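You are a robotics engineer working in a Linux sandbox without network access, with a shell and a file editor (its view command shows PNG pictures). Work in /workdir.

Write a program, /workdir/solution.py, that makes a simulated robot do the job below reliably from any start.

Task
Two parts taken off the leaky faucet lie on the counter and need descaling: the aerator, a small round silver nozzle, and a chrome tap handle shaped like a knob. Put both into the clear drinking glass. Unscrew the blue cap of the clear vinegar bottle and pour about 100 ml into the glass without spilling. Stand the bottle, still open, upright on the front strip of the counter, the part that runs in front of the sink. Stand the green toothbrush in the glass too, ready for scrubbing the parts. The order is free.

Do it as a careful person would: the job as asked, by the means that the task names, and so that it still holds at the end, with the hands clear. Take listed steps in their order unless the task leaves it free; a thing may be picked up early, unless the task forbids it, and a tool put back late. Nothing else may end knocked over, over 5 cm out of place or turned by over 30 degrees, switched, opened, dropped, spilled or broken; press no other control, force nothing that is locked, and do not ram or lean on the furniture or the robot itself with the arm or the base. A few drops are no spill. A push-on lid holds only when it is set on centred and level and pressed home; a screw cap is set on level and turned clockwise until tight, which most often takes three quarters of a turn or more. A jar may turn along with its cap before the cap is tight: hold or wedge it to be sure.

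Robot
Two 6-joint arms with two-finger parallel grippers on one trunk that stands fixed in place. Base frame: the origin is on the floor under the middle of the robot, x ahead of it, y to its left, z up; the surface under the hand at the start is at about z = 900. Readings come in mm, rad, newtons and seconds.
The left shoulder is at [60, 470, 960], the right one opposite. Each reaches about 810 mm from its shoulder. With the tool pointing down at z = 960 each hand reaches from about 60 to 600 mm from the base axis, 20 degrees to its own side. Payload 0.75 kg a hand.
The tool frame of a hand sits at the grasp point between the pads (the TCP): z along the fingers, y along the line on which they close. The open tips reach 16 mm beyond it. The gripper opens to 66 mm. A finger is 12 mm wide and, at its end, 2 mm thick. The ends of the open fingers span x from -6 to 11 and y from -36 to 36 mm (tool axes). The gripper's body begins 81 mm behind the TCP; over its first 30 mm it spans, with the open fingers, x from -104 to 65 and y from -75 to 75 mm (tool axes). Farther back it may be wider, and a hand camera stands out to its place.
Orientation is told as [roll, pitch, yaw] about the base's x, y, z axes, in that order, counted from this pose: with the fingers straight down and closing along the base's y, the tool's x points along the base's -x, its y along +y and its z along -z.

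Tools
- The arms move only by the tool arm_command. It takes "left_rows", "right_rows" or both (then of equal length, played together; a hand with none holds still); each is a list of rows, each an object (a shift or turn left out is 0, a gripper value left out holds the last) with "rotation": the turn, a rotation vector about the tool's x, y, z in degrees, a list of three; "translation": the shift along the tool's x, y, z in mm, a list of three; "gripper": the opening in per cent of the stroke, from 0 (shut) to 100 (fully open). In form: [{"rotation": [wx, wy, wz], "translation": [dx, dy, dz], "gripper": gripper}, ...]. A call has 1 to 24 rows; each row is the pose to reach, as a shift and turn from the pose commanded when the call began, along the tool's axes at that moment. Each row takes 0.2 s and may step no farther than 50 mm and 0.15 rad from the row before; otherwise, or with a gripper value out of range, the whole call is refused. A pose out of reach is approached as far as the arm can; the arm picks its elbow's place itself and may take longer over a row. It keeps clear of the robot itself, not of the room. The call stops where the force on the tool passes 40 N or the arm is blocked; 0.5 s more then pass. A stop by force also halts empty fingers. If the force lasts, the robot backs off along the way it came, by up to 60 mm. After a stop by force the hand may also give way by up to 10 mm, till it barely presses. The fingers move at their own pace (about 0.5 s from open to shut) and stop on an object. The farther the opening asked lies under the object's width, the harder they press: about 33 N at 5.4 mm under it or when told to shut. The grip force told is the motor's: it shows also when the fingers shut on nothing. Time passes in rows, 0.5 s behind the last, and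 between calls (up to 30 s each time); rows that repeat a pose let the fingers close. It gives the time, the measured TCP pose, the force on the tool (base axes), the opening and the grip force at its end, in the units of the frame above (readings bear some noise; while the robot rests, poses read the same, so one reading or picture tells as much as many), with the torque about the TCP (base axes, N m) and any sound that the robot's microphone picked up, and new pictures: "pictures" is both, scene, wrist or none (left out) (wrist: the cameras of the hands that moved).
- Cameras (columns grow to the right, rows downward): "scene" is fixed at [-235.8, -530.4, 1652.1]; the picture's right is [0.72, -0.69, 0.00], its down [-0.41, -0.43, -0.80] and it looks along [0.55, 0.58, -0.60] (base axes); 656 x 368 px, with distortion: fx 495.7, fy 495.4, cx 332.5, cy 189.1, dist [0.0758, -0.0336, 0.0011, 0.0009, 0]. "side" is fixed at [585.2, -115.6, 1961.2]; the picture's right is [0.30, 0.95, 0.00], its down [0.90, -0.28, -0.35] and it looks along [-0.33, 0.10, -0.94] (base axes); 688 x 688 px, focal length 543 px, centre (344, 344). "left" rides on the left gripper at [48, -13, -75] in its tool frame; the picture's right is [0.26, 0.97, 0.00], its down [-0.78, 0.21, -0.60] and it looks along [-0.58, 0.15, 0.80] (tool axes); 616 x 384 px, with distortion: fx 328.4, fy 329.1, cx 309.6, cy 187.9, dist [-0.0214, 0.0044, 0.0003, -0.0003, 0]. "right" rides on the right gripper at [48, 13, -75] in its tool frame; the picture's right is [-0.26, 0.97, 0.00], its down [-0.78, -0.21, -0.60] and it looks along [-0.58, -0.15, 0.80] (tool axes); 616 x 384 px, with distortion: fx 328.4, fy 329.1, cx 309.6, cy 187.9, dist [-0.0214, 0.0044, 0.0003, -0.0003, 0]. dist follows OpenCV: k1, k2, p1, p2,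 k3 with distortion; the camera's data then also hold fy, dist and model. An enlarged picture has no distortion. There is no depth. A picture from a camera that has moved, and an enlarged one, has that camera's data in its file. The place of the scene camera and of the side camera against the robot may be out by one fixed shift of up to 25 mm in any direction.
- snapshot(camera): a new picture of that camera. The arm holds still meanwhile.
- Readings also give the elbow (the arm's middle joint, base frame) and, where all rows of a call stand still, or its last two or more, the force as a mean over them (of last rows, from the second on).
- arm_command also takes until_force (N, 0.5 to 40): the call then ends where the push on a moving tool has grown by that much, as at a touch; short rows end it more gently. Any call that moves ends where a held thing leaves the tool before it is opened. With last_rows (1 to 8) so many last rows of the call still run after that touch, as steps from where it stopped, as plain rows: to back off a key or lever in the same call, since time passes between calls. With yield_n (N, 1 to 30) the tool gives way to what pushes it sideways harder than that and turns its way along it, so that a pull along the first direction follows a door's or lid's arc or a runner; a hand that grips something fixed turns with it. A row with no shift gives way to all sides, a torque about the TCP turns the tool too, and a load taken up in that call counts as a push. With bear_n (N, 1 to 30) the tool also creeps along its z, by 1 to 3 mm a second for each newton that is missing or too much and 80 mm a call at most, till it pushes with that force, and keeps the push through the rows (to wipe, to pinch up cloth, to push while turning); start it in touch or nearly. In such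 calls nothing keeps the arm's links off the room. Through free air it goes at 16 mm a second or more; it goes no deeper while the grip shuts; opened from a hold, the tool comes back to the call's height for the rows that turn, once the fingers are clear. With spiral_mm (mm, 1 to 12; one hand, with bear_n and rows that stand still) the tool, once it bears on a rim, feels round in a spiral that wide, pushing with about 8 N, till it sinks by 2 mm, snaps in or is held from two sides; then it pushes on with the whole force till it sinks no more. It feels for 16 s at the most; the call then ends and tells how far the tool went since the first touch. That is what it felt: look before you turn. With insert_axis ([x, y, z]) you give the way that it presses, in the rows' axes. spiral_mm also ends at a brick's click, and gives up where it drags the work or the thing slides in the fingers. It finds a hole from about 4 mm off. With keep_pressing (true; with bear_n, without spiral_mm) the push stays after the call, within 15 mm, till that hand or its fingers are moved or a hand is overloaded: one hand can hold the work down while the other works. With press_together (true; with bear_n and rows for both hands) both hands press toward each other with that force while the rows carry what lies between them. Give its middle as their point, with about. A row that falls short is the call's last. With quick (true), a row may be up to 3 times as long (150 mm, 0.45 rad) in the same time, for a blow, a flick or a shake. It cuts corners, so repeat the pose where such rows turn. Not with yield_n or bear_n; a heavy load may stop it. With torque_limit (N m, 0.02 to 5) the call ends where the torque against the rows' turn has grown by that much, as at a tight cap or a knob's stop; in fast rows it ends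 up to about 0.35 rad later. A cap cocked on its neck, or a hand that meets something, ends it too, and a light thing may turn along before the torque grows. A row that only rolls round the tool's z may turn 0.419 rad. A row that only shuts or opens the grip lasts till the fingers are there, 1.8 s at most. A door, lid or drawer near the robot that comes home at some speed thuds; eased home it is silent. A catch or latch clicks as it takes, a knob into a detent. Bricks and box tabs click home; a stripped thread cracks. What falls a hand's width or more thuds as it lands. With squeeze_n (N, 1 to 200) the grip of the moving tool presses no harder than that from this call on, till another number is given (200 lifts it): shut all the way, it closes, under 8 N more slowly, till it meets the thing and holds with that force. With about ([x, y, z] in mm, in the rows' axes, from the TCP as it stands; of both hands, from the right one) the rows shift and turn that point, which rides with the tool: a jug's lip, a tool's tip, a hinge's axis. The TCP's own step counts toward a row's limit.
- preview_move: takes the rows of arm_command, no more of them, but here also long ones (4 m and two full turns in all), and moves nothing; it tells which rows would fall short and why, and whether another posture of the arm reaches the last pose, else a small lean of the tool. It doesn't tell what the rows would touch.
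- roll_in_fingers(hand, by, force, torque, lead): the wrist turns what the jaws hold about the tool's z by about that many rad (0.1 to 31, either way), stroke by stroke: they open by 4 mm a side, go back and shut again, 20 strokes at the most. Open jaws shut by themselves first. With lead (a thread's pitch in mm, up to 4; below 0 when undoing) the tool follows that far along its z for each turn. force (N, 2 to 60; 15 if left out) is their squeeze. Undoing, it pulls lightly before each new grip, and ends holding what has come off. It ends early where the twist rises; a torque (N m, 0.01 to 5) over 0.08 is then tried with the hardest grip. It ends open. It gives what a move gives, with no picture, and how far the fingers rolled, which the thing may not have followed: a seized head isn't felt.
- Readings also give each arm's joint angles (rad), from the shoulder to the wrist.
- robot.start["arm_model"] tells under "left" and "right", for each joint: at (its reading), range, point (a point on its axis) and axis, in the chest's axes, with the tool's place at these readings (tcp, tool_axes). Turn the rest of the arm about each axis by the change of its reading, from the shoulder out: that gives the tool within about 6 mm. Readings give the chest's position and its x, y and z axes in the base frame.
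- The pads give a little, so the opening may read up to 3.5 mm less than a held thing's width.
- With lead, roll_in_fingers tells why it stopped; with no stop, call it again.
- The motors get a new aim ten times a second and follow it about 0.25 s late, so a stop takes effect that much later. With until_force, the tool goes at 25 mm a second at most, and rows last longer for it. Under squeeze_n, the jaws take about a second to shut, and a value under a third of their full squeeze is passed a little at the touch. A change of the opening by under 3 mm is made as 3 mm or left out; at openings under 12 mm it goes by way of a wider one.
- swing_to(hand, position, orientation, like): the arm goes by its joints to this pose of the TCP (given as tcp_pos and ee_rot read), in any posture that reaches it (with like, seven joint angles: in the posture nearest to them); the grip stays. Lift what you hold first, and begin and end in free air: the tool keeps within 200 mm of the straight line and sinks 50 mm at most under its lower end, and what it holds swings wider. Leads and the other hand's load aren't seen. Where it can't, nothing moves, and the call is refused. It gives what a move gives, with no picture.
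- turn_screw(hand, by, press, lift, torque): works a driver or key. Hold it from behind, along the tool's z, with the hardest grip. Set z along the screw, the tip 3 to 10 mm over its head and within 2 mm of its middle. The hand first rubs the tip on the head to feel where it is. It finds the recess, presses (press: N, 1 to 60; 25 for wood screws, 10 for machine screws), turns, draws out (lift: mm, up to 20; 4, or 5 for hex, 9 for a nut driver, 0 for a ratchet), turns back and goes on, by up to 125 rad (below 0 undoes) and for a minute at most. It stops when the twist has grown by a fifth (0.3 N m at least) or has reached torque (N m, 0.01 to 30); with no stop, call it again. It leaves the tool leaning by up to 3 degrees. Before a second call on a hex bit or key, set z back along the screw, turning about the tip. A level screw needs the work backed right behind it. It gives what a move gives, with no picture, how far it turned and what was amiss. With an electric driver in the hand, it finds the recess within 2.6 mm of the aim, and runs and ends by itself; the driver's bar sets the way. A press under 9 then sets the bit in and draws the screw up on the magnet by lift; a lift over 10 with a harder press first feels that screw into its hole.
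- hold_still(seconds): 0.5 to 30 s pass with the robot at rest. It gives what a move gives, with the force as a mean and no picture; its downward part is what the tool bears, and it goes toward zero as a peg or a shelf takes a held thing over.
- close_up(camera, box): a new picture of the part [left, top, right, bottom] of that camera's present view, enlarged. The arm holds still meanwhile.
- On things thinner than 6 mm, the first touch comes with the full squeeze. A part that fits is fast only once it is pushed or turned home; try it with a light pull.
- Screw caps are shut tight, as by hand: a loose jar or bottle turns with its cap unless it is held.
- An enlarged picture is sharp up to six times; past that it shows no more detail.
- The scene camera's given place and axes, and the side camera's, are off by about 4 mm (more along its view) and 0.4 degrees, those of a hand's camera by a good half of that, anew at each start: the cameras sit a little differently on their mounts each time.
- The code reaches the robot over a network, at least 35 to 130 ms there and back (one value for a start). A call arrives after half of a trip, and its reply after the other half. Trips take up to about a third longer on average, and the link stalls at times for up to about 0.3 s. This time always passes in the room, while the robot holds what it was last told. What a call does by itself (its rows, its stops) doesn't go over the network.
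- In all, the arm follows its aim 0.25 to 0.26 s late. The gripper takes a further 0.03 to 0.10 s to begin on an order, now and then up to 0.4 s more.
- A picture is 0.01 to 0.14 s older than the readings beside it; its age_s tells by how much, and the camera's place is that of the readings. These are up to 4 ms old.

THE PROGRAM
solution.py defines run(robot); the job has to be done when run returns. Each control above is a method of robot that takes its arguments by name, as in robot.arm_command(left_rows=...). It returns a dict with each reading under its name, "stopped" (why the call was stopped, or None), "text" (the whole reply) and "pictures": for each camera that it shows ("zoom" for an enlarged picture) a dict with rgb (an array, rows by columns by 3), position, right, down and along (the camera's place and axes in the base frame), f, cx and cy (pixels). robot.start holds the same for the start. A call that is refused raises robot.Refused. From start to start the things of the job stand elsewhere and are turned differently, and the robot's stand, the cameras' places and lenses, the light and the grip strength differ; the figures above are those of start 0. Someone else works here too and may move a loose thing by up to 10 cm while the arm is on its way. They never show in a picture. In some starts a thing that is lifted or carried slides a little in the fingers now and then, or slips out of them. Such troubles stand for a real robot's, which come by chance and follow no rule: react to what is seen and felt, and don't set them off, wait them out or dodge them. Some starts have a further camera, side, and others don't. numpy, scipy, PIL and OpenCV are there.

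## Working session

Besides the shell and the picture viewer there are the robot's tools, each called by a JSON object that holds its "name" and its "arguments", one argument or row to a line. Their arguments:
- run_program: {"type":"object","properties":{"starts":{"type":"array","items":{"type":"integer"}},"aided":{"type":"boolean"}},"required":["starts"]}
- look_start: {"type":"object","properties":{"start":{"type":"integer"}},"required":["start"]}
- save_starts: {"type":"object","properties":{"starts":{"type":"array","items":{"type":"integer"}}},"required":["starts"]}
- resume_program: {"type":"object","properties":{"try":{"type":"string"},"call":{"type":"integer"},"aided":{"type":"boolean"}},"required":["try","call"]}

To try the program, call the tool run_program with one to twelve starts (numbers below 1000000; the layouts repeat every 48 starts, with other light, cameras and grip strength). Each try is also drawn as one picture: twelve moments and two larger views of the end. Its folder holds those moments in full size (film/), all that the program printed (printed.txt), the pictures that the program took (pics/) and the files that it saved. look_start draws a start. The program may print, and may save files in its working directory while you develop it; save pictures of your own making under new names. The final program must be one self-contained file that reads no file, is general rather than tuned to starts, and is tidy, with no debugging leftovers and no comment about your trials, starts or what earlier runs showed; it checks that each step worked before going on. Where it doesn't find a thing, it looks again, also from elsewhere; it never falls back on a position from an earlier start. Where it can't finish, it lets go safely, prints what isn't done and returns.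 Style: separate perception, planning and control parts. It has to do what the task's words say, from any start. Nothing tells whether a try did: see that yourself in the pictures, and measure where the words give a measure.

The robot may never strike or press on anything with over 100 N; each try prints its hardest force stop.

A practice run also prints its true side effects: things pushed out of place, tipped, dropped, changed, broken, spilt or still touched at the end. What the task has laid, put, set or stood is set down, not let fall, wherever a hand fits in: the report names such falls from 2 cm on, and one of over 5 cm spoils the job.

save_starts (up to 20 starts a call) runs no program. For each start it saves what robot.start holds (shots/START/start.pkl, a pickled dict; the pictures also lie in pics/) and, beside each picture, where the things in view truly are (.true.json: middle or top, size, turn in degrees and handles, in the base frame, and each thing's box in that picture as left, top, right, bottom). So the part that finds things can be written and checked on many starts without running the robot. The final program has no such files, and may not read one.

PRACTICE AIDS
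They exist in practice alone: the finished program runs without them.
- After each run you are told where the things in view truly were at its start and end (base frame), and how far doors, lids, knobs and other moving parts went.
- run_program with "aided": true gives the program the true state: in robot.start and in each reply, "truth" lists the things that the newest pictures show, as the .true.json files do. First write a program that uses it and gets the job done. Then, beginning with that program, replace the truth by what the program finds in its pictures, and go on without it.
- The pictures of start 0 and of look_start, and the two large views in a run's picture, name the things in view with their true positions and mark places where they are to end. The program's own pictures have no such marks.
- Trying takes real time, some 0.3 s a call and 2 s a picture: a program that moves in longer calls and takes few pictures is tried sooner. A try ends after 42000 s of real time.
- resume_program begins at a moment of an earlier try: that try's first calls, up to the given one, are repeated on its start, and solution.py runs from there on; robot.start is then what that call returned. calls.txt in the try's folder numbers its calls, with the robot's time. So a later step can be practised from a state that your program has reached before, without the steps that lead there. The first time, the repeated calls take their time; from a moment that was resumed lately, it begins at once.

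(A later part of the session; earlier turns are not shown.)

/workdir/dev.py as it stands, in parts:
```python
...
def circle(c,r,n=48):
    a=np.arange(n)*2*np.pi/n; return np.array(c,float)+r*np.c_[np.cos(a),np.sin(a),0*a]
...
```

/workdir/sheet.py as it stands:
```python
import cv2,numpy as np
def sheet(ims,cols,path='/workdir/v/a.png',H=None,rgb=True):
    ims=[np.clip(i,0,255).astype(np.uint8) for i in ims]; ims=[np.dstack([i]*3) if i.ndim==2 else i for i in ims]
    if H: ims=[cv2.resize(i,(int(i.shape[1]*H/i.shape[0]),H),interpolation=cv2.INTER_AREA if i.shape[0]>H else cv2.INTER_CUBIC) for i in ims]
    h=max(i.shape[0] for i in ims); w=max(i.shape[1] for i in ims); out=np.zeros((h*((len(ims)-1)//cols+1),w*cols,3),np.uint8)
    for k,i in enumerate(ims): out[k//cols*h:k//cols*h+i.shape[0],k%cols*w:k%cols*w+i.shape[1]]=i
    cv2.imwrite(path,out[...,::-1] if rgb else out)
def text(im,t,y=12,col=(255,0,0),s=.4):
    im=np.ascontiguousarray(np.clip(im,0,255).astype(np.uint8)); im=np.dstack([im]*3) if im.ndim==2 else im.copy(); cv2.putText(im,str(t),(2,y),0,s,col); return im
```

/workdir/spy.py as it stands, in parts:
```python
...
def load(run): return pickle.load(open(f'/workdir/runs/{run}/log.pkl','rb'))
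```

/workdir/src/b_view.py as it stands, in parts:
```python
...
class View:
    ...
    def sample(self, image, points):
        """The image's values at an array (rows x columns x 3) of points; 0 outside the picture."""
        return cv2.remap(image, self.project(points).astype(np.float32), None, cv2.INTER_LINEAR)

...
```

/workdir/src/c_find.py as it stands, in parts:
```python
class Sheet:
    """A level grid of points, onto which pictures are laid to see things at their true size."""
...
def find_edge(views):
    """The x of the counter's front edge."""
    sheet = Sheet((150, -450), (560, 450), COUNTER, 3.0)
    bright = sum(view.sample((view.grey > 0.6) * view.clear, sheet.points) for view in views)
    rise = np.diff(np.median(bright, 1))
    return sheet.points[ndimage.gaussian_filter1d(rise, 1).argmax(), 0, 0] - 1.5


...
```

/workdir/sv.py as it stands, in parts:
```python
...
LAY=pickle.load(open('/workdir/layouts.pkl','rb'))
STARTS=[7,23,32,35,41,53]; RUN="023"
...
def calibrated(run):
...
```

```bash
cd /workdir && cat exp2.py; cat dev.py dev2.py dev3.py | head -220; ls runs runs/019 runs/019/pics | head -150
```

```text
from dev3 import *; from fit0 import fit_cap
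def take(g,L,deep=14):
    b=g.T('vinegar bottle'); top=b*[1,1,0]+[0,0,1121]; az=L.az(b); Rg=toolR(az,np.pi/2); z=Rg[:,2]
    L.swing(top-z*110+[0,0,60],Rg); L.line(top-z*60+[0,0,-35],step=15)
    say(fit_cap(L.zoom(top-[0,0,10],45),top),top)
    L.line(top+z*deep+[0,0,-35],step=15); L.line(top+z*deep+[0,0,-101],step=6); tr(g,L)
    L.grip(0,3); tr(g,L); L.load=0.38
    L.line(L.gp+[0,0,30],step=10); tr(g,L); return Rg,az
def station(g,L,R,Rg,az,lean=15):
    p=np.array([220,-115,1045.]); a=R.az(p); l=np.radians(lean); n=np.array([-np.cos(a)*np.sin(l),-np.sin(a)*np.sin(l),np.cos(l)]); M=align(UP,n)
    R1=M@toolR(L.az(p),np.pi/2)
    L.line(np.array([235,60,1050.]),toolR(L.az([235,60]),np.pi/2)); L.line(p+R1[:,2]*14,R1); tr(g,L)
    pl,Rl=L.pose(); n=-Rl[:,0]; top=pl-Rl[:,2]*14+n*101; Rc=align(-UP,-n)@toolR(R.az(top),0); say('top',top,n)
    R.grip(50); R.swing(top+n*55,Rc)
    for h in(25,):
        R.line(top+n*h,Rc,step=10)
        o=fit_cap(R.zoom(top-n*5,40),top,n,tilt=.02,dbg=f'cap{len(g.log)}.png'); say('cap',o,o[0]-top); top=o[0]
    R.roll(2.4); R.line(top+n*2,step=6); g.snap('right'); tr(g,R,'vinegar bottle cap')
    return top,n
def strokes(g,L,R,top,n):
    for i in range(3):
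        R.grip(0,2); tr(g,R,'vinegar bottle cap')
        for j in range(4):
            r=R.roll(-1.2,rise=.6); tr(g,R,'vinegar bottle cap'); tr(g,L)
        R.line(R.gp+n*6,step=2); tr(g,R,'vinegar bottle cap'); tr(g,L); g.snap('right')
        break
def quick(g,L,R,top,n):
    R.grip(0,2); R.roll(-5.0,rise=2.5,step=.135); R.line(R.gp+n*30,step=5)
def capdown(g,L,R,spot):
    p=np.array([*spot,900+16+3.]); Rr=toolR(R.az(p),0); R.line(R.gp+[0,-60,10]); R.swing(p+[0,0,150],Rr); R.line(p+[0,0,12]); R.line(p,step=3); tr(g,R,'vinegar bottle cap')
    R.grip(50,2); R.line(p+[0,0,60]); tr(g,R,'vinegar bottle cap')
def pourpose(L,G,tilt,sg,lipin=14,liph=22,deep=12):
    # bottle frame in tool: axis -x, mouth 98 from the TCP
    az=L.az(G)
    for i in range(8):
        R=toolR(az,np.pi/2,sg*tilt); n=-R[:,0]; e=-toolR(az,np.pi/2,sg*np.pi/2)[:,0]
        low=unit(e*np.cos(tilt)-UP*np.sin(tilt)); k=np.clip((np.radians(62)-tilt)/np.radians(62),0,1)
        lip=np.array([G[0],G[1],1010+liph+k*120])-e*(lipin+k*60); p=lip-low*12.5-n*98+R[:,2]*deep; az=L.az(p)
    return p,R
def pour(g,L,R,sg,tilts):
    G=g.T('glass'); c=np.array([G[0],G[1],955.]); a=R.az(G)+.15; v=np.array([np.cos(a),np.sin(a),0])
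    cam=c-v*270+[0,0,75]; R.grip(66)
    p,Rr=pourpose(L,G,0,sg); L.line(np.array([240,-30,1070.]),toolR(L.az([240,-30]),np.pi/2)); L.line(np.array([300,100,1100.]),toolR(L.az([300,100]),np.pi/2)); L.line(p+[0,0,40],Rr); t0=0
    sc=g.log[0]['pictures']; R.line(R.gp+[0,0,100]); R.look(cam,c)
    for t in tilts:
        q=L.q(); path=[]
        for tt in np.linspace(t0,t,int(abs(t-t0)/5)+2)[1:]:
            q,e=L.k.ik(*pourpose(L,G,np.radians(tt),sg),q); path.append(q)
        L.follow(path); t0=t; say('tilt',t)
        if t<60 and t>0: continue
        R.zoom(c+[0,0,20],90,f'r{t}'); r=g.call('hold_still',seconds=2); say(r.get('sound')); R.zoom(c+[0,0,20],90,f'rr{t}')
        if t%4==0: g.zoom('scene',boxat(sc['scene'],c+[0,0,40],130),f's{t}'); g.snap('left',f'l{t}'); tr(g,L)
def pour2(g,L,R,sg,tilts):
    G=g.T('glass'); c=np.array([G[0],G[1],955.]); a=R.az(G)+.15; v=np.array([np.cos(a),np.sin(a),0])
    cam=c-v*300+[0,0,50]; R.grip(66)
    p,Rr=pourpose(L,G,0,sg); L.line(np.array([240,-30,1070.]),toolR(L.az([240,-30]),np.pi/2)); L.line(np.array([300,100,1100.]),toolR(L.az([300,100]),np.pi/2)); L.line(p+[0,0,40],Rr); t0=0
    R.line(R.gp+[0,0,100]); R.look(cam+[0,0,60],c+[0,0,60]); R.line(R.gp-[0,0,60]); R.zoom(c+[0,0,80],90,'b0')
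    for t,n in tilts:
        q=L.q(); path=[]
        for tt in np.linspace(t0,t,int(abs(t-t0)/5)+2)[1:]:
            q,e=L.k.ik(*pourpose(L,G,np.radians(tt),sg),q); path.append(q)
        L.follow(path); t0=t; say('tilt',t)
        for i in range(n):
            if i: g.call('hold_still',seconds=1)
            R.zoom(c+[0,0,0],62,f'p{t}_{i}'); g.log[-1]['tilt']=np.degrees(np.arccos(-L.pose()[1][2,0]))
    R.zoom(c+[0,0,80],90,'b1'); R.line(R.gp+[0,0,120])
def setdown(g,L,spot):
    Rg=toolR(L.az(spot),np.pi/2); p=np.array([*spot,1020.])+Rg[:,2]*15; L.line(p+[0,0,35],Rg); L.line(p+[0,0,8],step=6); tr(g,L)
    for i in range(5): L.line(L.gp-[0,0,3]); tr(g,L)
    L.load=0; L.grip(66,3); tr(g,L); L.line(L.pose()[0]+[0,0,66],Rg,step=6); tr(g,L); L.line(L.gp-Rg[:,2]*90); L.line(L.gp+[0,0,100]); tr(g,L)
def part(g,A,name,zt,shift,depth,op):
    c=g.T(name); yaw=np.radians(g.truth[name]['yaw']); az=A.az(c); G=g.T('glass')
    roll=0 if name=='aerator' else (az-yaw+np.pi/2)%np.pi-np.pi/2
    Rr=toolR(az,0,roll); p=np.array([c[0],c[1],zt]); A.grip(50); A.swing(p+[0,0,160],Rr); A.line(p+[0,0,45]); pic=A.zoom(c,45,'hover')
    if name!='aerator': p[:2]=c[:2]-4*np.array([np.cos(yaw),np.sin(yaw)])*0
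    A.line(p,step=8); A.grip(0,2); tr(g,A,name); A.line(p+[0,0,150]); tr(g,A,name); g.snap(A.h,'held')
    az=A.az(G); Rr=toolR(az,np.radians(19),roll); e=Rr[:,0]*[1,1,0]; top=np.array([G[0],G[1],1010.])+unit(e)*shift
    A.swing(top+[0,0,75],Rr); A.zoom(top,60,'over'); A.line(top+[0,0,16-depth],toolR(az,np.radians(8),roll),step=8); tr(g,A,name); g.snap(A.h,'inside')
    A.grip(A.width()+op,3); tr(g,A,name); A.line(top+[0,0,75],Rr,step=10); A.zoom(top-[0,0,60],45,'after'); tr(g,A,name)
def brush(g,A):
    t=g.truth['toothbrush']; c=np.array(t['centre']); yaw=np.radians(t['yaw']); d=np.array([np.cos(yaw),np.sin(yaw),0]); p=c-50*d; p[2]=918; az=A.az(p)
    roll=(az-yaw+np.pi/2)%np.pi-np.pi/2; Rr=toolR(az,0,roll); A.swing(p+[0,0,260],Rr); A.grip(40); A.line(p+[0,0,90]); A.zoom(c,130,'tb'); A.line(p+[0,0,30]); A.line(p,step=6); A.grip(0,2); tr(g,A,'toothbrush')
    A.line(p+[0,0,280]); tr(g,A,'toothbrush'); g.snap(A.h,'held'); G=g.T('glass'); sg=np.sign(d@Rr[:,0]); say('head along',sg)
    Rg=toolR(A.az(G),np.pi/2,0 if sg>0 else 2.9); top=np.array([G[0],G[1],1010.]); A.swing(top+[0,0,190]-Rg[:,2]*120,Rg); tr(g,A,'toothbrush'); g.snap(A.h,'held')
    K=g.T('cold tap handle'); say('knob',K,'aer',g.T('aerator')); e=-unit((K-G)*[1,1,0]); tip=top+e*19
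    A.line(tip+[0,0,165],Rg); g.snap(A.h,'held'); tr(g,A,'toothbrush')
    for z in(120,90,75,65,55): A.line(tip+[0,0,z],step=6); tr(g,A,'toothbrush'); say(g.T('cold tap handle'),g.T('glass'))
    A.grip(40,3); tr(g,A,'toothbrush'); A.line(A.gp-Rg[:,2]*80); g.call('hold_still',seconds=2); tr(g,A,'toothbrush'); g.zoom('scene',boxat(ST['pictures']['scene'],top,130),'end')
import numpy as np, pickle, json
from kin import *
np.set_printoptions(precision=1,suppress=True,linewidth=160)
from scipy.spatial.transform import Slerp
class Rig:
    def __init__(s,robot):
        s.robot=robot; s.last=dict(robot.start); s.log=[]; s.npic=0
        st=robot.start if 'arm_model' in robot.start else pickle.load(open('/workdir/shots/0/start.pkl','rb'))
        s.arm={h:Arm(s,h,st) for h in('left','right')}
        s.truth={}; s.note('start',robot.start)
    def note(s,tag,r):
        for t in r.get('truth',[]) or []: s.truth[t['name']]=t
        s.last.update({k:v for k,v in r.items() if k!='pictures'})
        e={k:v for k,v in s.last.items() if k not in('pictures','text','arm_model')}; e['tag']=tag; e['truth']=r.get('truth')
        e['pictures']={c:{k:v for k,v in p.items()} for c,p in (r.get('pictures') or {}).items()}
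        s.log.append(e); return r
    def call(s,name,tag=None,**k): return s.note(tag or name,getattr(s.robot,name)(**k))
    def zoom(s,cam,box,tag=None): return s.call('close_up',tag or 'zoom:'+cam,camera=cam,box=[float(b) for b in box])['pictures']['zoom']
    def snap(s,cam,tag=None): return s.call('snapshot',tag or 'snap:'+cam,camera=cam)['pictures'][cam]
    def save(s): pickle.dump(s.log,open('log.pkl','wb'))
    def T(s,n): return np.array(s.truth[n]['centre'])
class Arm:
    def __init__(s,rig,h,st):
        s.rig=rig; s.h=h; s.k=Kin(st,h); s.cp,s.cR=s.pose()
    def pose(s): return np.array(s.rig.last[s.h+'_tcp_pos']),rpy2R(s.rig.last[s.h+'_ee_rot'])
    def q(s): return np.array(s.rig.last[s.h+'_joint angles'])[J]
    def force(s): return np.array(s.rig.last[s.h+'_wrist_force'])
    def width(s): return s.rig.last[s.h+'_grip_width']
    def az(s,p): return np.arctan2(p[1]-s.k.sh[1],p[0]-s.k.sh[0])
    def solve(s,p,R,roll=0):
        z=R[:,2]; w=p-200*z; az=s.az(w); best=None
        for q3,q4 in((0,np.arcsin(np.clip(-z[2],-1,1))+0.05),(0,-0.6),(1.2,0.8),(-1.2,0.8)):
          for r in (roll,):
            q0=np.array([az*s.k.ax[0][2],0,1.5,q3,q4,r]); q,e=s.k.ik(p,R,q0)
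            if e<1: return q
        return None
    def swing(s,p,R,q=None):
        k={}
        if q is None: q=s.solve(p,R)
        if q is not None: k['like']=[float(x) for x in np.insert(q,2,0)]
        r=s.rig.call('swing_to',hand=s.h,position=[float(x) for x in p],orientation=[float(x) for x in R2rpy(R)],**k)
        s.cp,s.cR=np.array(p,float),R; s.rep('swing',r); return r
    def rep(s,t,r):
        p,R=s.pose()
        print(s.h,t,'t=%.1f'%r['clock'],'p',p,'err',p-s.cp,np.degrees(tov(R@s.cR.T)),'F',s.force(),'M',s.rig.last[s.h+'_moment'],'w',s.width(),s.rig.last[s.h+'_gripper_force'],'STOP '+str(r['stopped']) if r['stopped'] else '', r.get('sound',''))
    def rows(s,poses,grip=None,**k):
        rows=[]
        for p,R in poses:
            row={'translation':[float(x) for x in s.cR.T@(p-s.cp)],'rotation':[float(x) for x in np.degrees(tov(s.cR.T@R))]}
            if grip is not None: row['gripper']=float(np.clip(grip/66*100,0,100))
            rows.append(row)
        r=s.rig.call('arm_command',**{s.h+'_rows':rows},**k)
        s.cp,s.cR=poses[-1]; s.rep('rows',r)
        if r['stopped']: s.cp,s.cR=s.pose()
        return r
    def move(s,p=None,R=None,step=30,rstep=0.12,grip=None,hold=0,**k):
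        p=s.cp if p is None else np.array(p,float); R=s.cR if R is None else R
        v=tov(R@s.cR.T); n=max(1,int(np.ceil(max(np.linalg.norm(p-s.cp)/step,np.linalg.norm(v)/rstep))))
        P=[(s.cp+(p-s.cp)*i/n,rv(v*i/n)@s.cR) for i in range(1,n+1)]; P+=[P[-1]]*hold
        for i in range(0,len(P),24):
            r=s.rows(P[i:i+24],grip,**k)
            if r['stopped']: break
        return r
    def grip(s,w,**k): return s.move(grip=w,hold=2,**k)
    def settle(s,p,n=2):
        for i in range(n):
            e=np.array(p)-s.pose()[0]
            if np.linalg.norm(e)<1.5: break
            s.move(s.cp+e)
def proj(pic,X):
    d=np.atleast_2d(X)-pic['position']; z=d@pic['along']; x=d@pic['right']/z; y=d@pic['down']/z
    if 'dist' in pic:
        k1,k2,p1,p2,k3=pic['dist']; r=x*x+y*y; c=1+k1*r+k2*r*r+k3*r**3
        x,y=x*c+2*p1*x*y+p2*(r+2*x*x),y*c+p1*(r+2*y*y)+2*p2*x*y
    u=np.c_[pic['f']*x+pic['cx'],pic.get('fy',pic['f'])*y+pic['cy']]
    return u if np.ndim(X)>1 else u[0]
def boxat(pic,X,half):
    u=proj(pic,X); r=half*pic['f']/np.linalg.norm(X-pic['position']); H,W=pic['rgb'].shape[:2]
    return [max(0,u[0]-r),max(0,u[1]-r),min(W,u[0]+r),min(H,u[1]+r)]
def ray(pic,u):
    u=np.atleast_2d(np.array(u,float)); x=(u[:,0]-pic['cx'])/pic['f']; y=(u[:,1]-pic['cy'])/pic.get('fy',pic['f'])
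    if 'dist' in pic:
        import cv2
        n=cv2.undistortPoints(np.c_[x,y][:,None],np.eye(3),np.array(pic['dist'],float))[:,0]; x,y=n.T
    return x[:,None]*pic['right']+y[:,None]*pic['down']+pic['along']
def hit(pic,u,p0,n=(0,0,1)):
    d=ray(pic,u); n=np.array(n,float); return pic['position']+d*(((np.array(p0)-pic['position'])@n)/(d@n))[:,None]
def load(run): return pickle.load(open(f'/workdir/runs/{run}/log.pkl','rb'))
def circle(c,r,n=48):
    a=np.arange(n)*2*np.pi/n; return np.array(c,float)+r*np.c_[np.cos(a),np.sin(a),0*a]
def draw(im,pic,X,col=(0,0,255),closed=True):
    import cv2
    if ((X-pic['position'])@pic['along']).min()<5: return
    cv2.polylines(im,[np.round(proj(pic,X)*16).astype(np.int32)],closed,col,1,cv2.LINE_AA,4)
def bgr(pic): return pic['rgb'][...,::-1].copy()
LAY=pickle.load(open('/workdir/layouts.pkl','rb'))
def elevation(pic,c,ylim,zlim,s=5,grid=10):
    import cv2
    c=np.array(c,float); d=c-pic['position']; d[2]=0; d=unit(d); e=np.array([d[1],-d[0],0])
    ys=np.arange(ylim[0],ylim[1],1/s); zs=np.arange(zlim[1],zlim[0],-1/s); Y,Z=np.meshgrid(ys,zs)
    X=np.array([c[0],c[1],0])+Y.reshape(-1,1)*e+Z.reshape(-1,1)*[0,0,1]
    u=proj(pic,X).reshape(*Y.shape,2).astype(np.float32); im=cv2.remap(bgr(pic),u[...,0],u[...,1],cv2.INTER_CUBIC)
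    if grid:
        for y in range(int(np.ceil(ylim[0]/grid))*grid,int(ylim[1]),grid):
            for z in range(int(np.ceil(zlim[0]/grid))*grid,int(zlim[1]),grid):
                cv2.circle(im,(int((y-ylim[0])*s),int((zlim[1]-z)*s)),1,(0,0,255),-1)
                if y==np.ceil(ylim[0]/grid)*grid: cv2.putText(im,str(z),(0,int((zlim[1]-z)*s)+4),0,.4,(0,0,255))
            cv2.putText(im,str(y),(int((y-ylim[0])*s)-8,10),0,.35,(0,0,255))
    return im
from dev import *
import builtins
LOG=open('log.txt','a')
def say(*a): builtins.print(*a,file=LOG,flush=True)
class Arm2(Arm):
    def __init__(s,rig,h,st):
        super().__init__(rig,h,st); s.aim=s.q(); s.load=0; s.goal=s.q(); s.dir=np.zeros(6); s.gp,s.gR=s.pose()
    def rep(s,t,r):
        p,R=s.pose()
        say(s.h,t,'t=%.1f'%r['clock'],'p',p,'err',p-s.gp,np.degrees(tov(R@s.gR.T)),'dq',np.degrees(s.q()-s.goal).round(2).tolist(),'F',s.force(),'M',s.rig.last[s.h+'_moment'],'w',s.width(),s.rig.last[s.h+'_gripper_force'],'STOP '+str(r['stopped']) if r['stopped'] else '', r.get('sound',''))
    def model(s,q):
        p,R,P,A=s.k.chain(q)
        lever=lambda c:np.cross(c-P,[0,0,-9.81e-3])*A@np.ones(3)
        G=lever((P[1]+P[2])/2)*[0,.8,0,0,0,0]+lever((P[2]+P[4])/2)*[0,.8,.8,0,0,0]+lever(P[4]+R[:,2]*100)*[0,.9,.9,.9,.9,0]+lever(p)*s.load
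        sag=np.array([0,.114,0,0,0,0])+G*[0,.169,.11,.455,.255,0]
        fr=np.array([.22,.527,0,.25,.27,.25])+abs(G)*[0,.088,.11,0,0,0]
        return np.radians(sag),np.radians(fr)
    def send(s,aims,grip=None,**k):
        p0,R0_=s.k.fk(s.aim); full=[]; prev=s.aim; pp,pR=p0,R0_
        for a in aims:
            p,R=s.k.fk(a); n=int(max(np.linalg.norm(p-pp)/45,np.linalg.norm(tov(R@pR.T))/.14))+1
            full+=[prev+(a-prev)*i/n for i in range(1,n+1)]; prev=a; pp,pR=p,R
        for i in range(0,len(full),24):
            p0,R0_=s.k.fk(s.aim); rows=[]
            for a in full[i:i+24]:
                p,R=s.k.fk(a); row={'translation':(R0_.T@(p-p0)).tolist(),'rotation':np.degrees(tov(R0_.T@R)).tolist()}
                if grip is not None: row['gripper']=float(np.clip(grip/66*100,0,100))
                rows.append(row)
            r=s.rig.call('arm_command',**{s.h+'_rows':rows},**k); s.aim=a; s.rep('rows',r)
            s.rig.log[-1].update(hand=s.h,aim=a,goal=s.goal)
            if r['stopped']: s.aim=s.q(); break
        return r
    def follow(s,path,grip=None,hold=0,**k):
        q=s.q(); sag,fr=s.model(q); play=np.clip((s.aim-q+sag)/fr,-1,1); aims=[]
        for qn in path:
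            play=np.clip(play+(qn-q)/np.radians(.1),-1,1); sag,fr=s.model(qn); aims.append(qn-sag+fr*play); q=qn
        s.goal=q; s.gp,s.gR=s.k.fk(q)
        return s.send(aims+[aims[-1]]*hold,grip,**k)
    def line(s,p=None,R=None,step=25,rstep=.09,**k):
        p=s.gp if p is None else np.array(p,float); R=s.gR if R is None else R
        q=s.q(); p0,R0_=s.k.fk(q); v=tov(R@R0_.T); n=max(1,int(np.ceil(max(np.linalg.norm(p-p0)/step,np.linalg.norm(v)/rstep)))); path=[]
        for i in range(1,n+1):
            q,e=s.k.ik(p0+(p-p0)*i/n,rv(v*i/n)@R0_,q); assert e<1,('unreachable',p); path.append(q)
        return s.follow(path,**k)
    def trim(s,n=2,tol=1.):
        for i in range(n):
            e=s.goal-s.q()
            if np.linalg.norm(s.gp-s.pose()[0])<tol and abs(e).max()<np.radians(.4): break
            sag,fr=s.model(s.goal); lead=s.aim-s.q()+sag
            need=abs(e)>np.radians([.07,.07,.07,.2,.15,.2])
            new=np.where(np.sign(e)*lead>.8*fr,lead,np.sign(e)*.8*fr)
            s.send([np.where(need,s.goal-sag+new,s.aim)]*2)
    def swing(s,p,R,q=None):
        if q is None: q=s.solve(p,R)
        assert q is not None,('unreachable',p)
        sag,fr=s.model(q); a=q-sag+fr*np.clip((q-s.q())/np.radians(.5),-1,1); pa,Ra=s.k.fk(a)
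        r=s.rig.call('swing_to',hand=s.h,position=pa.tolist(),orientation=R2rpy(Ra).tolist(),like=np.insert(a,2,0).tolist())
        s.aim=a; s.goal=q; s.gp,s.gR=np.array(p,float),R; s.rep('swing',r); s.rig.log[-1].update(hand=s.h,aim=a,goal=q); return r
    def grip(s,w,n=1,**k): return s.send([s.aim]*n,w,**k)
    def look(s,cam,at,roll=0):
        "place the camera at cam, looking at at"
        v=unit(np.array(at)-cam); az=np.arctan2(v[1],v[0]); el=np.arcsin(-v[2])
        R=rv(v*roll)@toolR(az,np.pi/2-el-0.45); s.swing(cam-R@[48,0,-75],R)
def rig(robot):
    g=Rig(robot); st=robot.start if 'arm_model' in robot.start else pickle.load(open('/workdir/shots/0/start.pkl','rb'))
    g.arm={h:Arm2(g,h,st) for h in('left','right')}; return g,g.arm['left'],g.arm['right']
from dev2 import *
import copy
CAL={0:{'left':[0.23,-0.26,0.38,0.59,-1.32,-4.23,0.56,0.16,0,-2.7,2.96,-1.15],'right':[-0.29,-0.01,0.09,0.91,0.13,-0.68,-0.07,-0.27,0,1.55,1.08,-2.27]}}
ST=pickle.load(open('/workdir/shots/0/start.pkl','rb'))
def align(a,b):
    v=np.cross(a,b); return rv(v/max(1e-9,np.linalg.norm(v))*np.arctan2(np.linalg.norm(v),a@b))
UP=np.array([0,0,1.])
class Arm3(Arm2):
    def __init__(s,rig,h,st,cal):
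        s.k0=Kin(st,h); super().__init__(rig,h,st); s.cal=np.array(cal,float); s.k.at=s.k.at-np.radians(s.cal[:6]); s.gp,s.gR=s.pose()
    def pose(s): return s.k.fk(s.q())
    def send(s,aims,grip=None,**k):
        t=s.k; s.k=s.k0; s.t=t
        try: return super().send(aims,grip,**k)
        finally: s.k=t
    def rep(s,t,r):
        k=s.k; s.k=getattr(s,'t',k); super().rep(t,r); s.k=k
    def swing(s,p,R,q=None):
        if q is None: q=s.solve(p,R)
        assert q is not None,('unreachable',p)
        sag,fr=s.model(q); a=q-sag+fr*np.clip((q-s.q())/np.radians(.5),-1,1); pa,Ra=s.k0.fk(a)
        r=s.rig.call('swing_to',hand=s.h,position=pa.tolist(),orientation=R2rpy(Ra).tolist(),like=np.insert(a,2,0).tolist())
        s.aim=a; s.goal=q; s.gp,s.gR=np.array(p,float),R; s.rep('swing',r); return r
    def cam(s):
        p0=ST['pictures'][s.h]; R0_=rpy2R(ST[s.h+'_ee_rot']); t0=np.array(ST[s.h+'_tcp_pos'])
        p,R=s.pose(); M=R@rv(np.radians(s.cal[6:9]))@R0_.T; pic=dict(p0); pic['position']=p+R@(R0_.T@(p0['position']-t0)+s.cal[9:])
        for k in('right','down','along'): pic[k]=M@p0[k]
        return pic
    def fix(s,pic):
        p,R=s.k0.fk(s.q()); p2,R2=s.pose(); M=R2@rv(np.radians(s.cal[6:9]))@R.T; o=pic; o['position']=p2+R2@(R.T@(pic['position']-p)+s.cal[9:])
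        for n in('right','down','along'): o[n]=M@pic[n]
        return o
    def zoom(s,X,half,tag=None):
        pic=s.fix(s.rig.zoom(s.h,boxat(s.cam(),X,half),tag)); s.rig.log[-1]['pictures']['zoom']=pic; return pic
    def roll(s,by,rise=0,grip=None,step=.13,**k):
        q=s.goal.copy(); p,R=s.k.fk(q); n=int(abs(by)/step)+1; path=[]
        for i in range(1,n+1):
            q[5]+=by/n*np.sign(s.k.ax[5]@s.k.R[:,2]); q,e=s.k.ik(p-R[:,2]*rise*i/n,R@rv([0,0,by*i/n]),q); path.append(q.copy())
        return s.follow(path,grip,**k)
def rig(robot,s=0):
    g=Rig(robot); g.arm={h:Arm3(g,h,ST,CAL[s][h]) for h in('left','right')}; return g,g.arm['left'],g.arm['right']
def tr(g,L,n='vinegar bottle'):
    g.snap('side'); t=g.truth[n]; p,Rr=L.pose(); say('   ',n,t['centre'],t['tilt'],t['yaw'],'in tool',(t['centre']-p)@Rr)
runs:
004_start0
005_start0
006_start0
007_start0
008_start0
008_start16
008_start5
008_start6
009_start0
010_start0
011_start0
012_start0
013_start0
014_start0
015_start0
016_start0
017_start0
018_start0
019_start0
020_start0
020_start11
020_start14
020_start19
020_start23
020_start27
020_start32
020_start35
020_start4
020_start41
020_start46
020_start7
021_start0
022_start11
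022_start14
022_start19
022_start23
022_start27
022_start32
022_start35
022_start4
022_start41
022_start46
022_start53
022_start7
023_start23
023_start32
023_start35
023_start41
023_start53
023_start7ls: cannot access 'runs/019': No such file or directory
ls: cannot access 'runs/019/pics': No such file or directory
```

```bash
cd /workdir && ls runs/015_start0/pics runs/016_start0/pics runs/019_start0/pics | tr '\n' ' '; cat runs/019_start0/printed.txt | tail -20; python -c "
import pickle
for r in ('015','016','019'):
    L=pickle.load(open(f'runs/{r}_start0/log.pkl','rb'))
    print(r,[(i,e['tag'],list(e['pictures'])) for i,e in enumerate(L) if e['pictures']])
"
```

```text
runs/015_start0/pics: 000_left.json 000_left.png 000_right.json 000_right.png 000_scene.json 000_scene.png 000_side.json 000_side.png 004_zoom.json 004_zoom.png 007_side.json 007_side.png 010_side.json 010_side.png 012_side.json 012_side.png 016_side.json 016_side.png 020_zoom.json 020_zoom.png 024_right.json 024_right.png 025_side.json 025_side.png 037_side.json 037_side.png 040_side.json 040_side.png 050_zoom.json 050_zoom.png 053_zoom.json 053_zoom.png 054_zoom.json 054_zoom.png 055_left.json 055_left.png 056_side.json 056_side.png 058_zoom.json 058_zoom.png 061_zoom.json 061_zoom.png 062_zoom.json 062_zoom.png 063_left.json 063_left.png 064_side.json 064_side.png 066_zoom.json 066_zoom.png 068_zoom.json 068_zoom.png 071_zoom.json 071_zoom.png 073_zoom.json 073_zoom.png 074_zoom.json 074_zoom.png 075_left.json 075_left.png 076_side.json 076_side.png 078_zoom.json 078_zoom.png 081_zoom.json 081_zoom.png 083_zoom.json 083_zoom.png 085_zoom.json 085_zoom.png 086_zoom.json 086_zoom.png 087_left.json 087_left.png 088_side.json 088_side.png 091_zoom.json 091_zoom.png 093_zoom.json 093_zoom.png 095_zoom.json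 095_zoom.png 098_zoom.json 098_zoom.png 099_zoom.json 099_zoom.png 100_left.json 100_left.png 101_side.json 101_side.png 103_zoom.json 103_zoom.png 105_zoom.json 105_zoom.png 108_zoom.json 108_zoom.png 110_zoom.json 110_zoom.png 111_zoom.json 111_zoom.png 112_left.json 112_left.png 113_side.json 113_side.png 117_zoom.json 117_zoom.png 119_zoom.json 119_zoom.png 120_zoom.json 120_zoom.png 122_left.json 122_left.png 123_side.json 123_side.png  runs/016_start0/pics: 000_left.json 000_left.png 000_right.json 000_right.png 000_scene.json 000_scene.png 000_side.json 000_side.png 004_zoom.json 004_zoom.png 007_side.json 007_side.png 010_side.json 010_side.png 012_side.json 012_side.png 016_side.json 016_side.png 020_zoom.json 020_zoom.png 025_right.json 025_right.png 026_side.json 026_side.png 038_side.json 038_side.png 041_side.json 041_side.png 051_zoom.json 051_zoom.png 054_zoom.json 054_zoom.png 057_zoom.json 057_zoom.png 059_zoom.json 059_zoom.png 061_zoom.json 061_zoom.png 063_zoom.json 063_zoom.png 066_zoom.json 066_zoom.png 068_zoom.json 068_zoom.png 070_zoom.json 070_zoom.png 072_zoom.json 072_zoom.png 075_zoom.json 075_zoom.png 077_zoom.json 077_zoom.png 079_zoom.json 079_zoom.png 081_zoom.json 081_zoom.png 084_zoom.json 084_zoom.png 086_zoom.json 086_zoom.png 088_zoom.json 088_zoom.png 090_zoom.json 090_zoom.png 093_zoom.json 093_zoom.png 095_zoom.json 095_zoom.png 097_zoom.json 097_zoom.png 099_zoom.json 099_zoom.png 102_zoom.json 102_zoom.png 104_zoom.json 104_zoom.png 106_zoom.json 106_zoom.png 108_zoom.json 108_zoom.png 111_zoom.json 111_zoom.png 113_zoom.json 113_zoom.png 115_zoom.json 115_zoom.png 117_zoom.json 117_zoom.png 120_zoom.json 120_zoom.png 122_zoom.json 122_zoom.png 124_zoom.json 124_zoom.png 126_zoom.json 126_zoom.png 129_zoom.json 129_zoom.png 131_zoom.json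 131_zoom.png 133_zoom.json 133_zoom.png 136_zoom.json 136_zoom.png 137_zoom.json 137_zoom.png 141_side.json 141_side.png 143_side.json 143_side.png 146_side.json 146_side.png 148_side.json 148_side.png 150_side.json 150_side.png 152_side.json 152_side.png 154_side.json 154_side.png 157_side.json 157_side.png 160_side.json 160_side.png 166_zoom.json 166_zoom.png 169_side.json 169_side.png 171_side.json 171_side.png 172_right.json 172_right.png  runs/019_start0/pics: 055_zoom.json 055_zoom.png 056_side.json 056_side.png 059_zoom.json 059_zoom.png 061_zoom.json 061_zoom.png 063_zoom.json 063_zoom.png 065_zoom.json 065_zoom.png 068_zoom.json 068_zoom.png 070_zoom.json 070_zoom.png 072_zoom.json 072_zoom.png 075_zoom.json 075_zoom.png 077_zoom.json 077_zoom.png 079_zoom.json 079_zoom.png 080_zoom.json 080_zoom.png 015 [(0, 'start', ['scene', 'right', 'left', 'side']), (3, 'zoom:left', ['zoom']), (6, 'snap:side', ['side']), (8, 'snap:side', ['side']), (10, 'snap:side', ['side']), (13, 'snap:side', ['side']), (17, 'zoom:right', ['zoom']), (20, 'snap:right', ['right']), (21, 'snap:side', ['side']), (30, 'snap:side', ['side']), (33, 'snap:side', ['side']), (41, 'r0', ['zoom']), (43, 'rr0', ['zoom']), (44, 's0', ['zoom']), (45, 'l0', ['left']), (46, 'snap:side', ['side']), (48, 'r64', ['zoom']), (50, 'rr64', ['zoom']), (51, 's64', ['zoom']), (52, 'l64', ['left']), (53, 'snap:side', ['side']), (55, 'r70', ['zoom']), (57, 'rr70', ['zoom']), (59, 'r72', ['zoom']), (61, 'rr72', ['zoom']), (62, 's72', ['zoom']), (63, 'l72', ['left']), (64, 'snap:side', ['side']), (66, 'r74', ['zoom']), (68, 'rr74', ['zoom']), (70, 'r76', ['zoom']), (72, 'rr76', ['zoom']), (73, 's76', ['zoom']), (74, 'l76', ['left']), (75, 'snap:side', ['side']), (77, 'r78', ['zoom']), (79, 'rr78', ['zoom']), (81, 'r80',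 ['zoom']), (83, 'rr80', ['zoom']), (84, 's80', ['zoom']), (85, 'l80', ['left']), (86, 'snap:side', ['side']), (88, 'r82', ['zoom']), (90, 'rr82', ['zoom']), (92, 'r84', ['zoom']), (94, 'rr84', ['zoom']), (95, 's84', ['zoom']), (96, 'l84', ['left']), (97, 'snap:side', ['side']), (100, 'r0', ['zoom']), (102, 'rr0', ['zoom']), (103, 's0', ['zoom']), (104, 'l0', ['left']), (105, 'snap:side', ['side'])]
016 [(0, 'start', ['scene', 'right', 'left', 'side']), (3, 'zoom:left', ['zoom']), (6, 'snap:side', ['side']), (8, 'snap:side', ['side']), (10, 'snap:side', ['side']), (13, 'snap:side', ['side']), (17, 'zoom:right', ['zoom']), (20, 'snap:right', ['right']), (21, 'snap:side', ['side']), (30, 'snap:side', ['side']), (33, 'snap:side', ['side']), (41, 'b0', ['zoom']), (43, 'p76_0', ['zoom']), (45, 'p81_0', ['zoom']), (47, 'p81_1', ['zoom']), (49, 'p81_2', ['zoom']), (51, 'p82_0', ['zoom']), (53, 'p82_1', ['zoom']), (55, 'p82_2', ['zoom']), (57, 'p83_0', ['zoom']), (59, 'p83_1', ['zoom']), (61, 'p83_2', ['zoom']), (63, 'p83_3', ['zoom']), (65, 'p84_0', ['zoom']), (67, 'p84_1', ['zoom']), (69, 'p84_2', ['zoom']), (71, 'p84_3', ['zoom']), (73, 'p85_0', ['zoom']), (75, 'p85_1', ['zoom']), (77, 'p85_2', ['zoom']), (79, 'p85_3', ['zoom']), (81, 'p86_0', ['zoom']), (83, 'p86_1', ['zoom']), (85, 'p86_2', ['zoom']), (87, 'p86_3', ['zoom']), (89, 'p87_0', ['zoom']), (91, 'p87_1', ['zoom']), (93, 'p87_2', ['zoom']), (95, 'p87_3', ['zoom']), (97, 'p88_0', ['zoom']), (99, 'p88_1', ['zoom']), (101, 'p88_2', ['zoom']), (103, 'p88_3', ['zoom']), (105, 'p70_0', ['zoom']), (107, 'p70_1', ['zoom']), (109, 'p70_2', ['zoom']), (111, 'p70_3', ['zoom']), (113, 'p70_4', ['zoom']), (115, 'p0_0', ['zoom']), (116, 'b1', ['zoom']), (120, 'snap:side', ['side']), (122, 'snap:side', ['side']), (124, 'snap:side',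 ['side']), (126, 'snap:side', ['side']), (128, 'snap:side', ['side']), (130, 'snap:side', ['side']), (132, 'snap:side', ['side']), (134, 'snap:side', ['side']), (137, 'snap:side', ['side']), (142, 'hover', ['zoom']), (145, 'snap:side', ['side']), (147, 'snap:side', ['side']), (148, 'held', ['right'])]
019 [(0, 'start', ['zoom']), (1, 'snap:side', ['side']), (3, 'p87.5_0', ['zoom']), (5, 'p87.5_1', ['zoom']), (7, 'p87.5_2', ['zoom']), (9, 'p87.5_3', ['zoom']), (11, 'p87.5_4', ['zoom']), (13, 'p87.5_5', ['zoom']), (15, 'p87.5_6', ['zoom']), (17, 'p70_0', ['zoom']), (19, 'p70_1', ['zoom']), (21, 'p70_2', ['zoom']), (22, 'top', ['zoom'])]
```

```bash
cd /workdir && python -c "
import pickle,numpy as np
from sheet import *
L=pickle.load(open('runs/015_start0/log.pkl','rb'))
ims=[]
for i in (41,48,77,83,88,90,94,102):
    e=L[i]; ims.append(text(list(e['pictures'].values())[0]['rgb'],e['tag'],s=.8,y=24))
print(ims[0].shape)
sheet(ims,4,H=400)
L=pickle.load(open('runs/019_start0/log.pkl','rb'))
ims=[]
for i in (0,3,5,9,17,21,22):
    e=L[i]; ims.append(text(list(e['pictures'].values())[0]['rgb'],e['tag'],s=.8,y=24))
sheet(ims,4,'v/b.png',H=400)
"
```

```text
(385, 616, 3)
```

View /workdir/v/a.png

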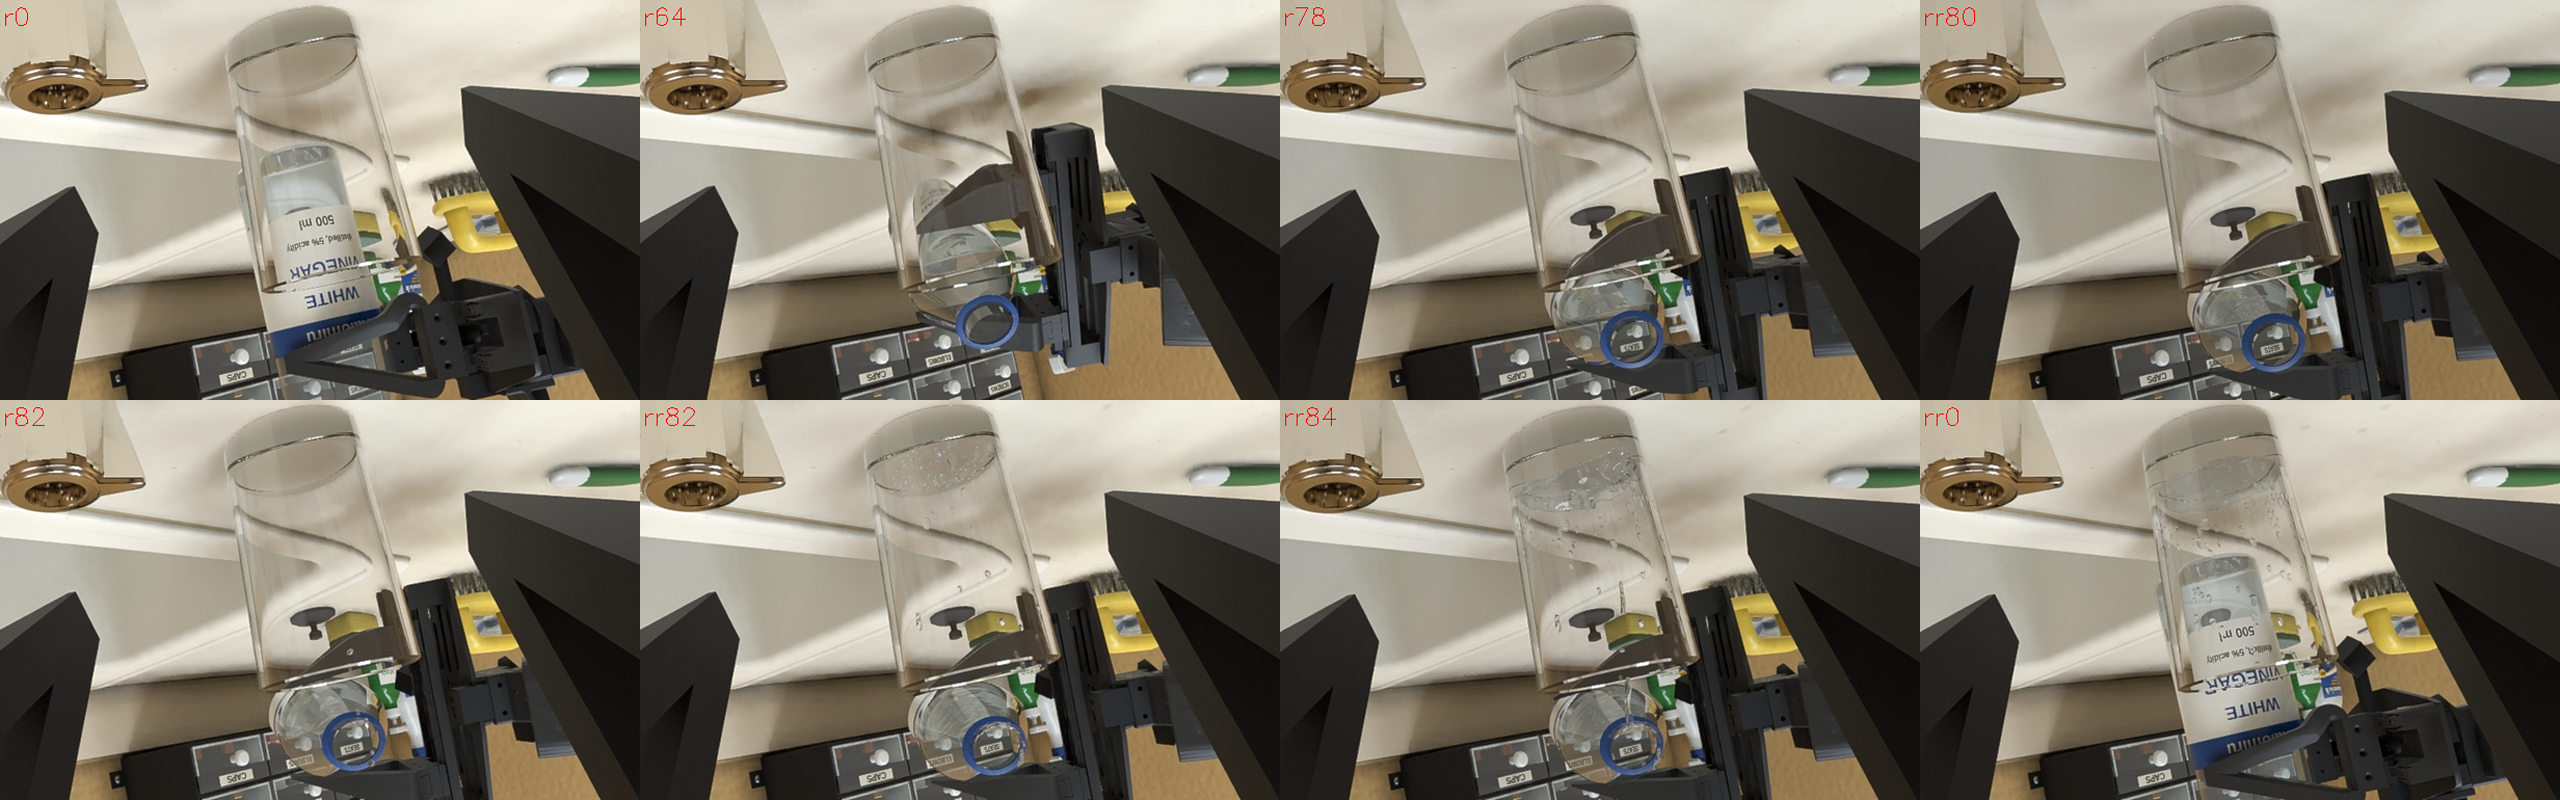

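View /workdir/v/b.png

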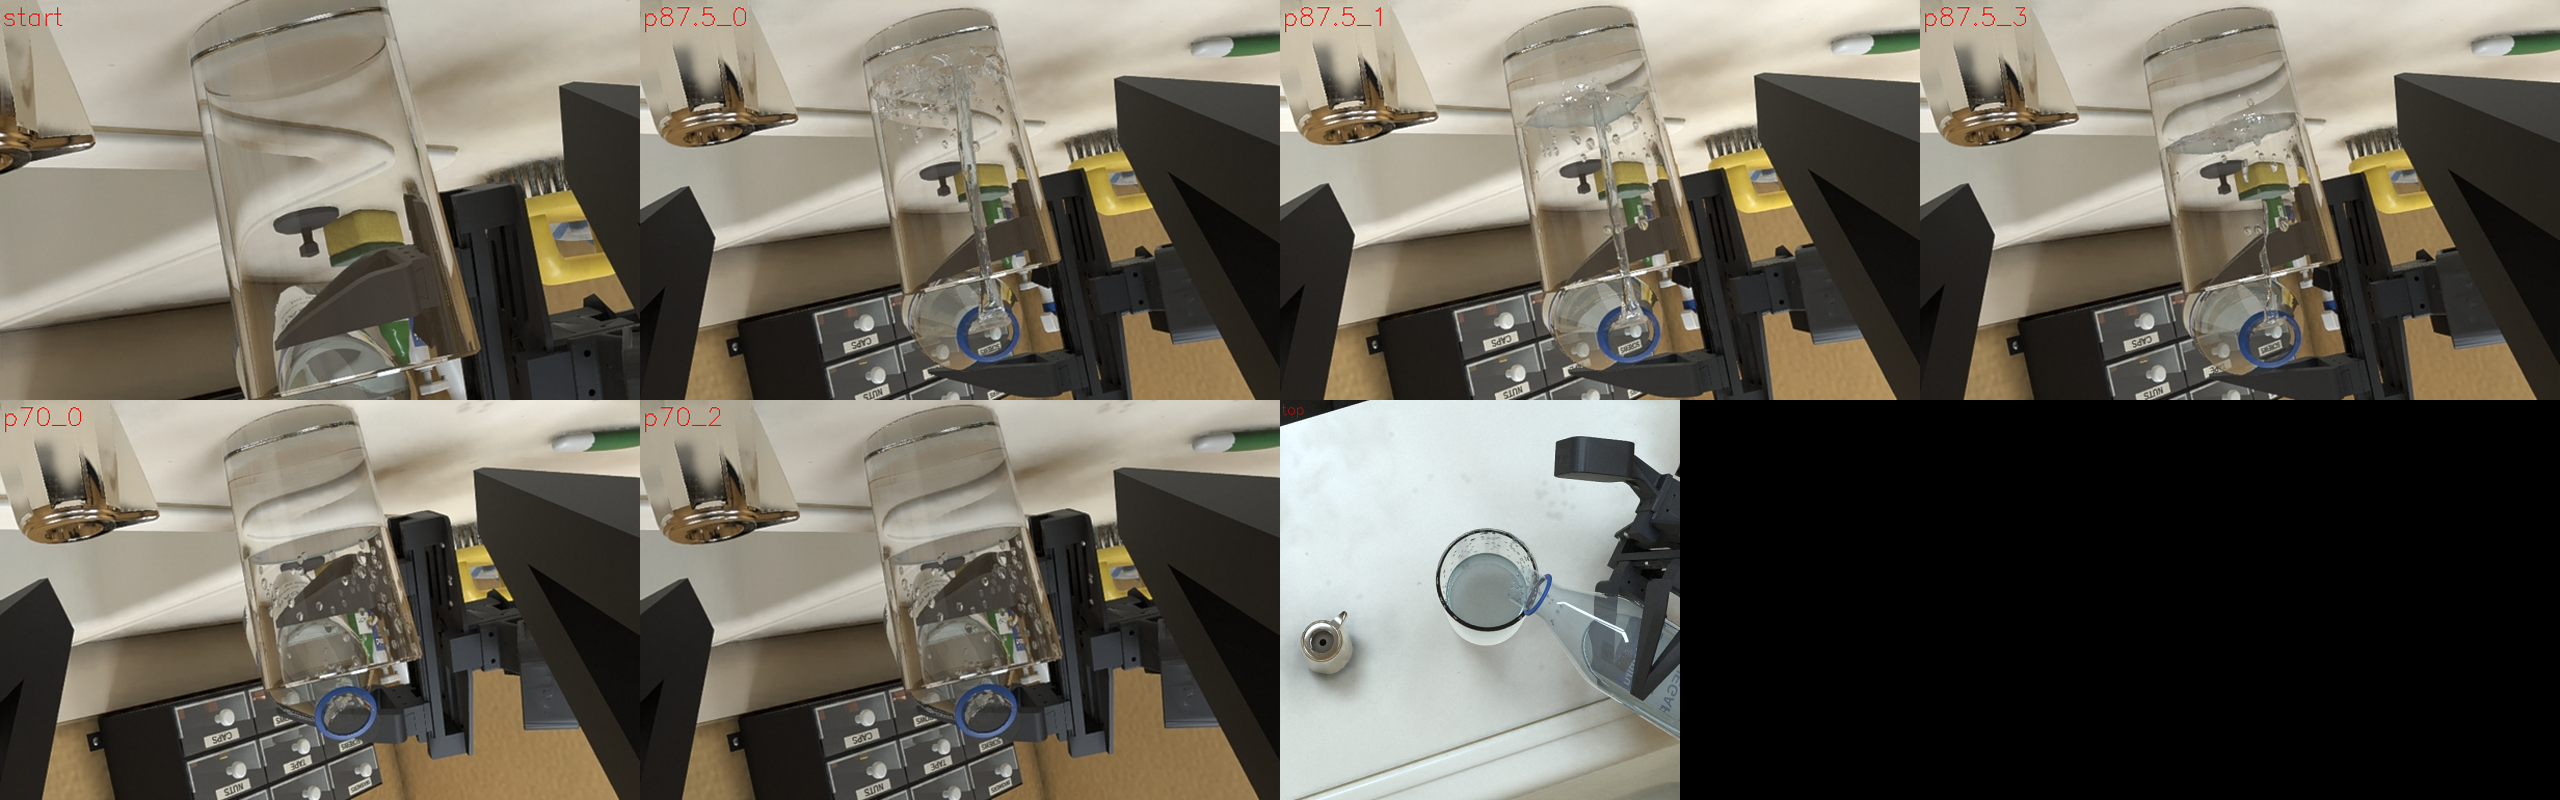

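```bash
cd /workdir && export OMP_NUM_THREADS=1 OPENBLAS_NUM_THREADS=1; ls runs/019_start0; cat > t_sink.py <<'E'
from sv import *
ims=[]
for s in STARTS:
    arms,V=calibrated(f'023_start{s}')
    sh=Sheet((200,-600),(1100,600),COUNTER,3.0)
    st=[];
    for v in V:
        w=v.sample(v.clear,sh.points); g=v.sample(v.grey,sh.points); g[w<.99]=np.nan; st.append(g)
    med=np.nan_to_num(np.nanmedian(st,0))
    im=text(med[::-1,::-1]*220,s); 
    t=[v for k,v in LAY[s%48].items() if 'strip' in k][0]; c=np.array(t['centre']); print(s,c,t.get('size'),find_edge(V))
    cv2.circle(im,(int((600-c[1])/3),int((1100-c[0])/3)),3,(255,0,0))
    ims.append(im)
sheet(ims,3,H=420)
E
python t_sink.py 2>/dev/null
```

```text
calls.txt
film
film.png
log.pkl
log.txt
pics
printed.txt
solution.py
```

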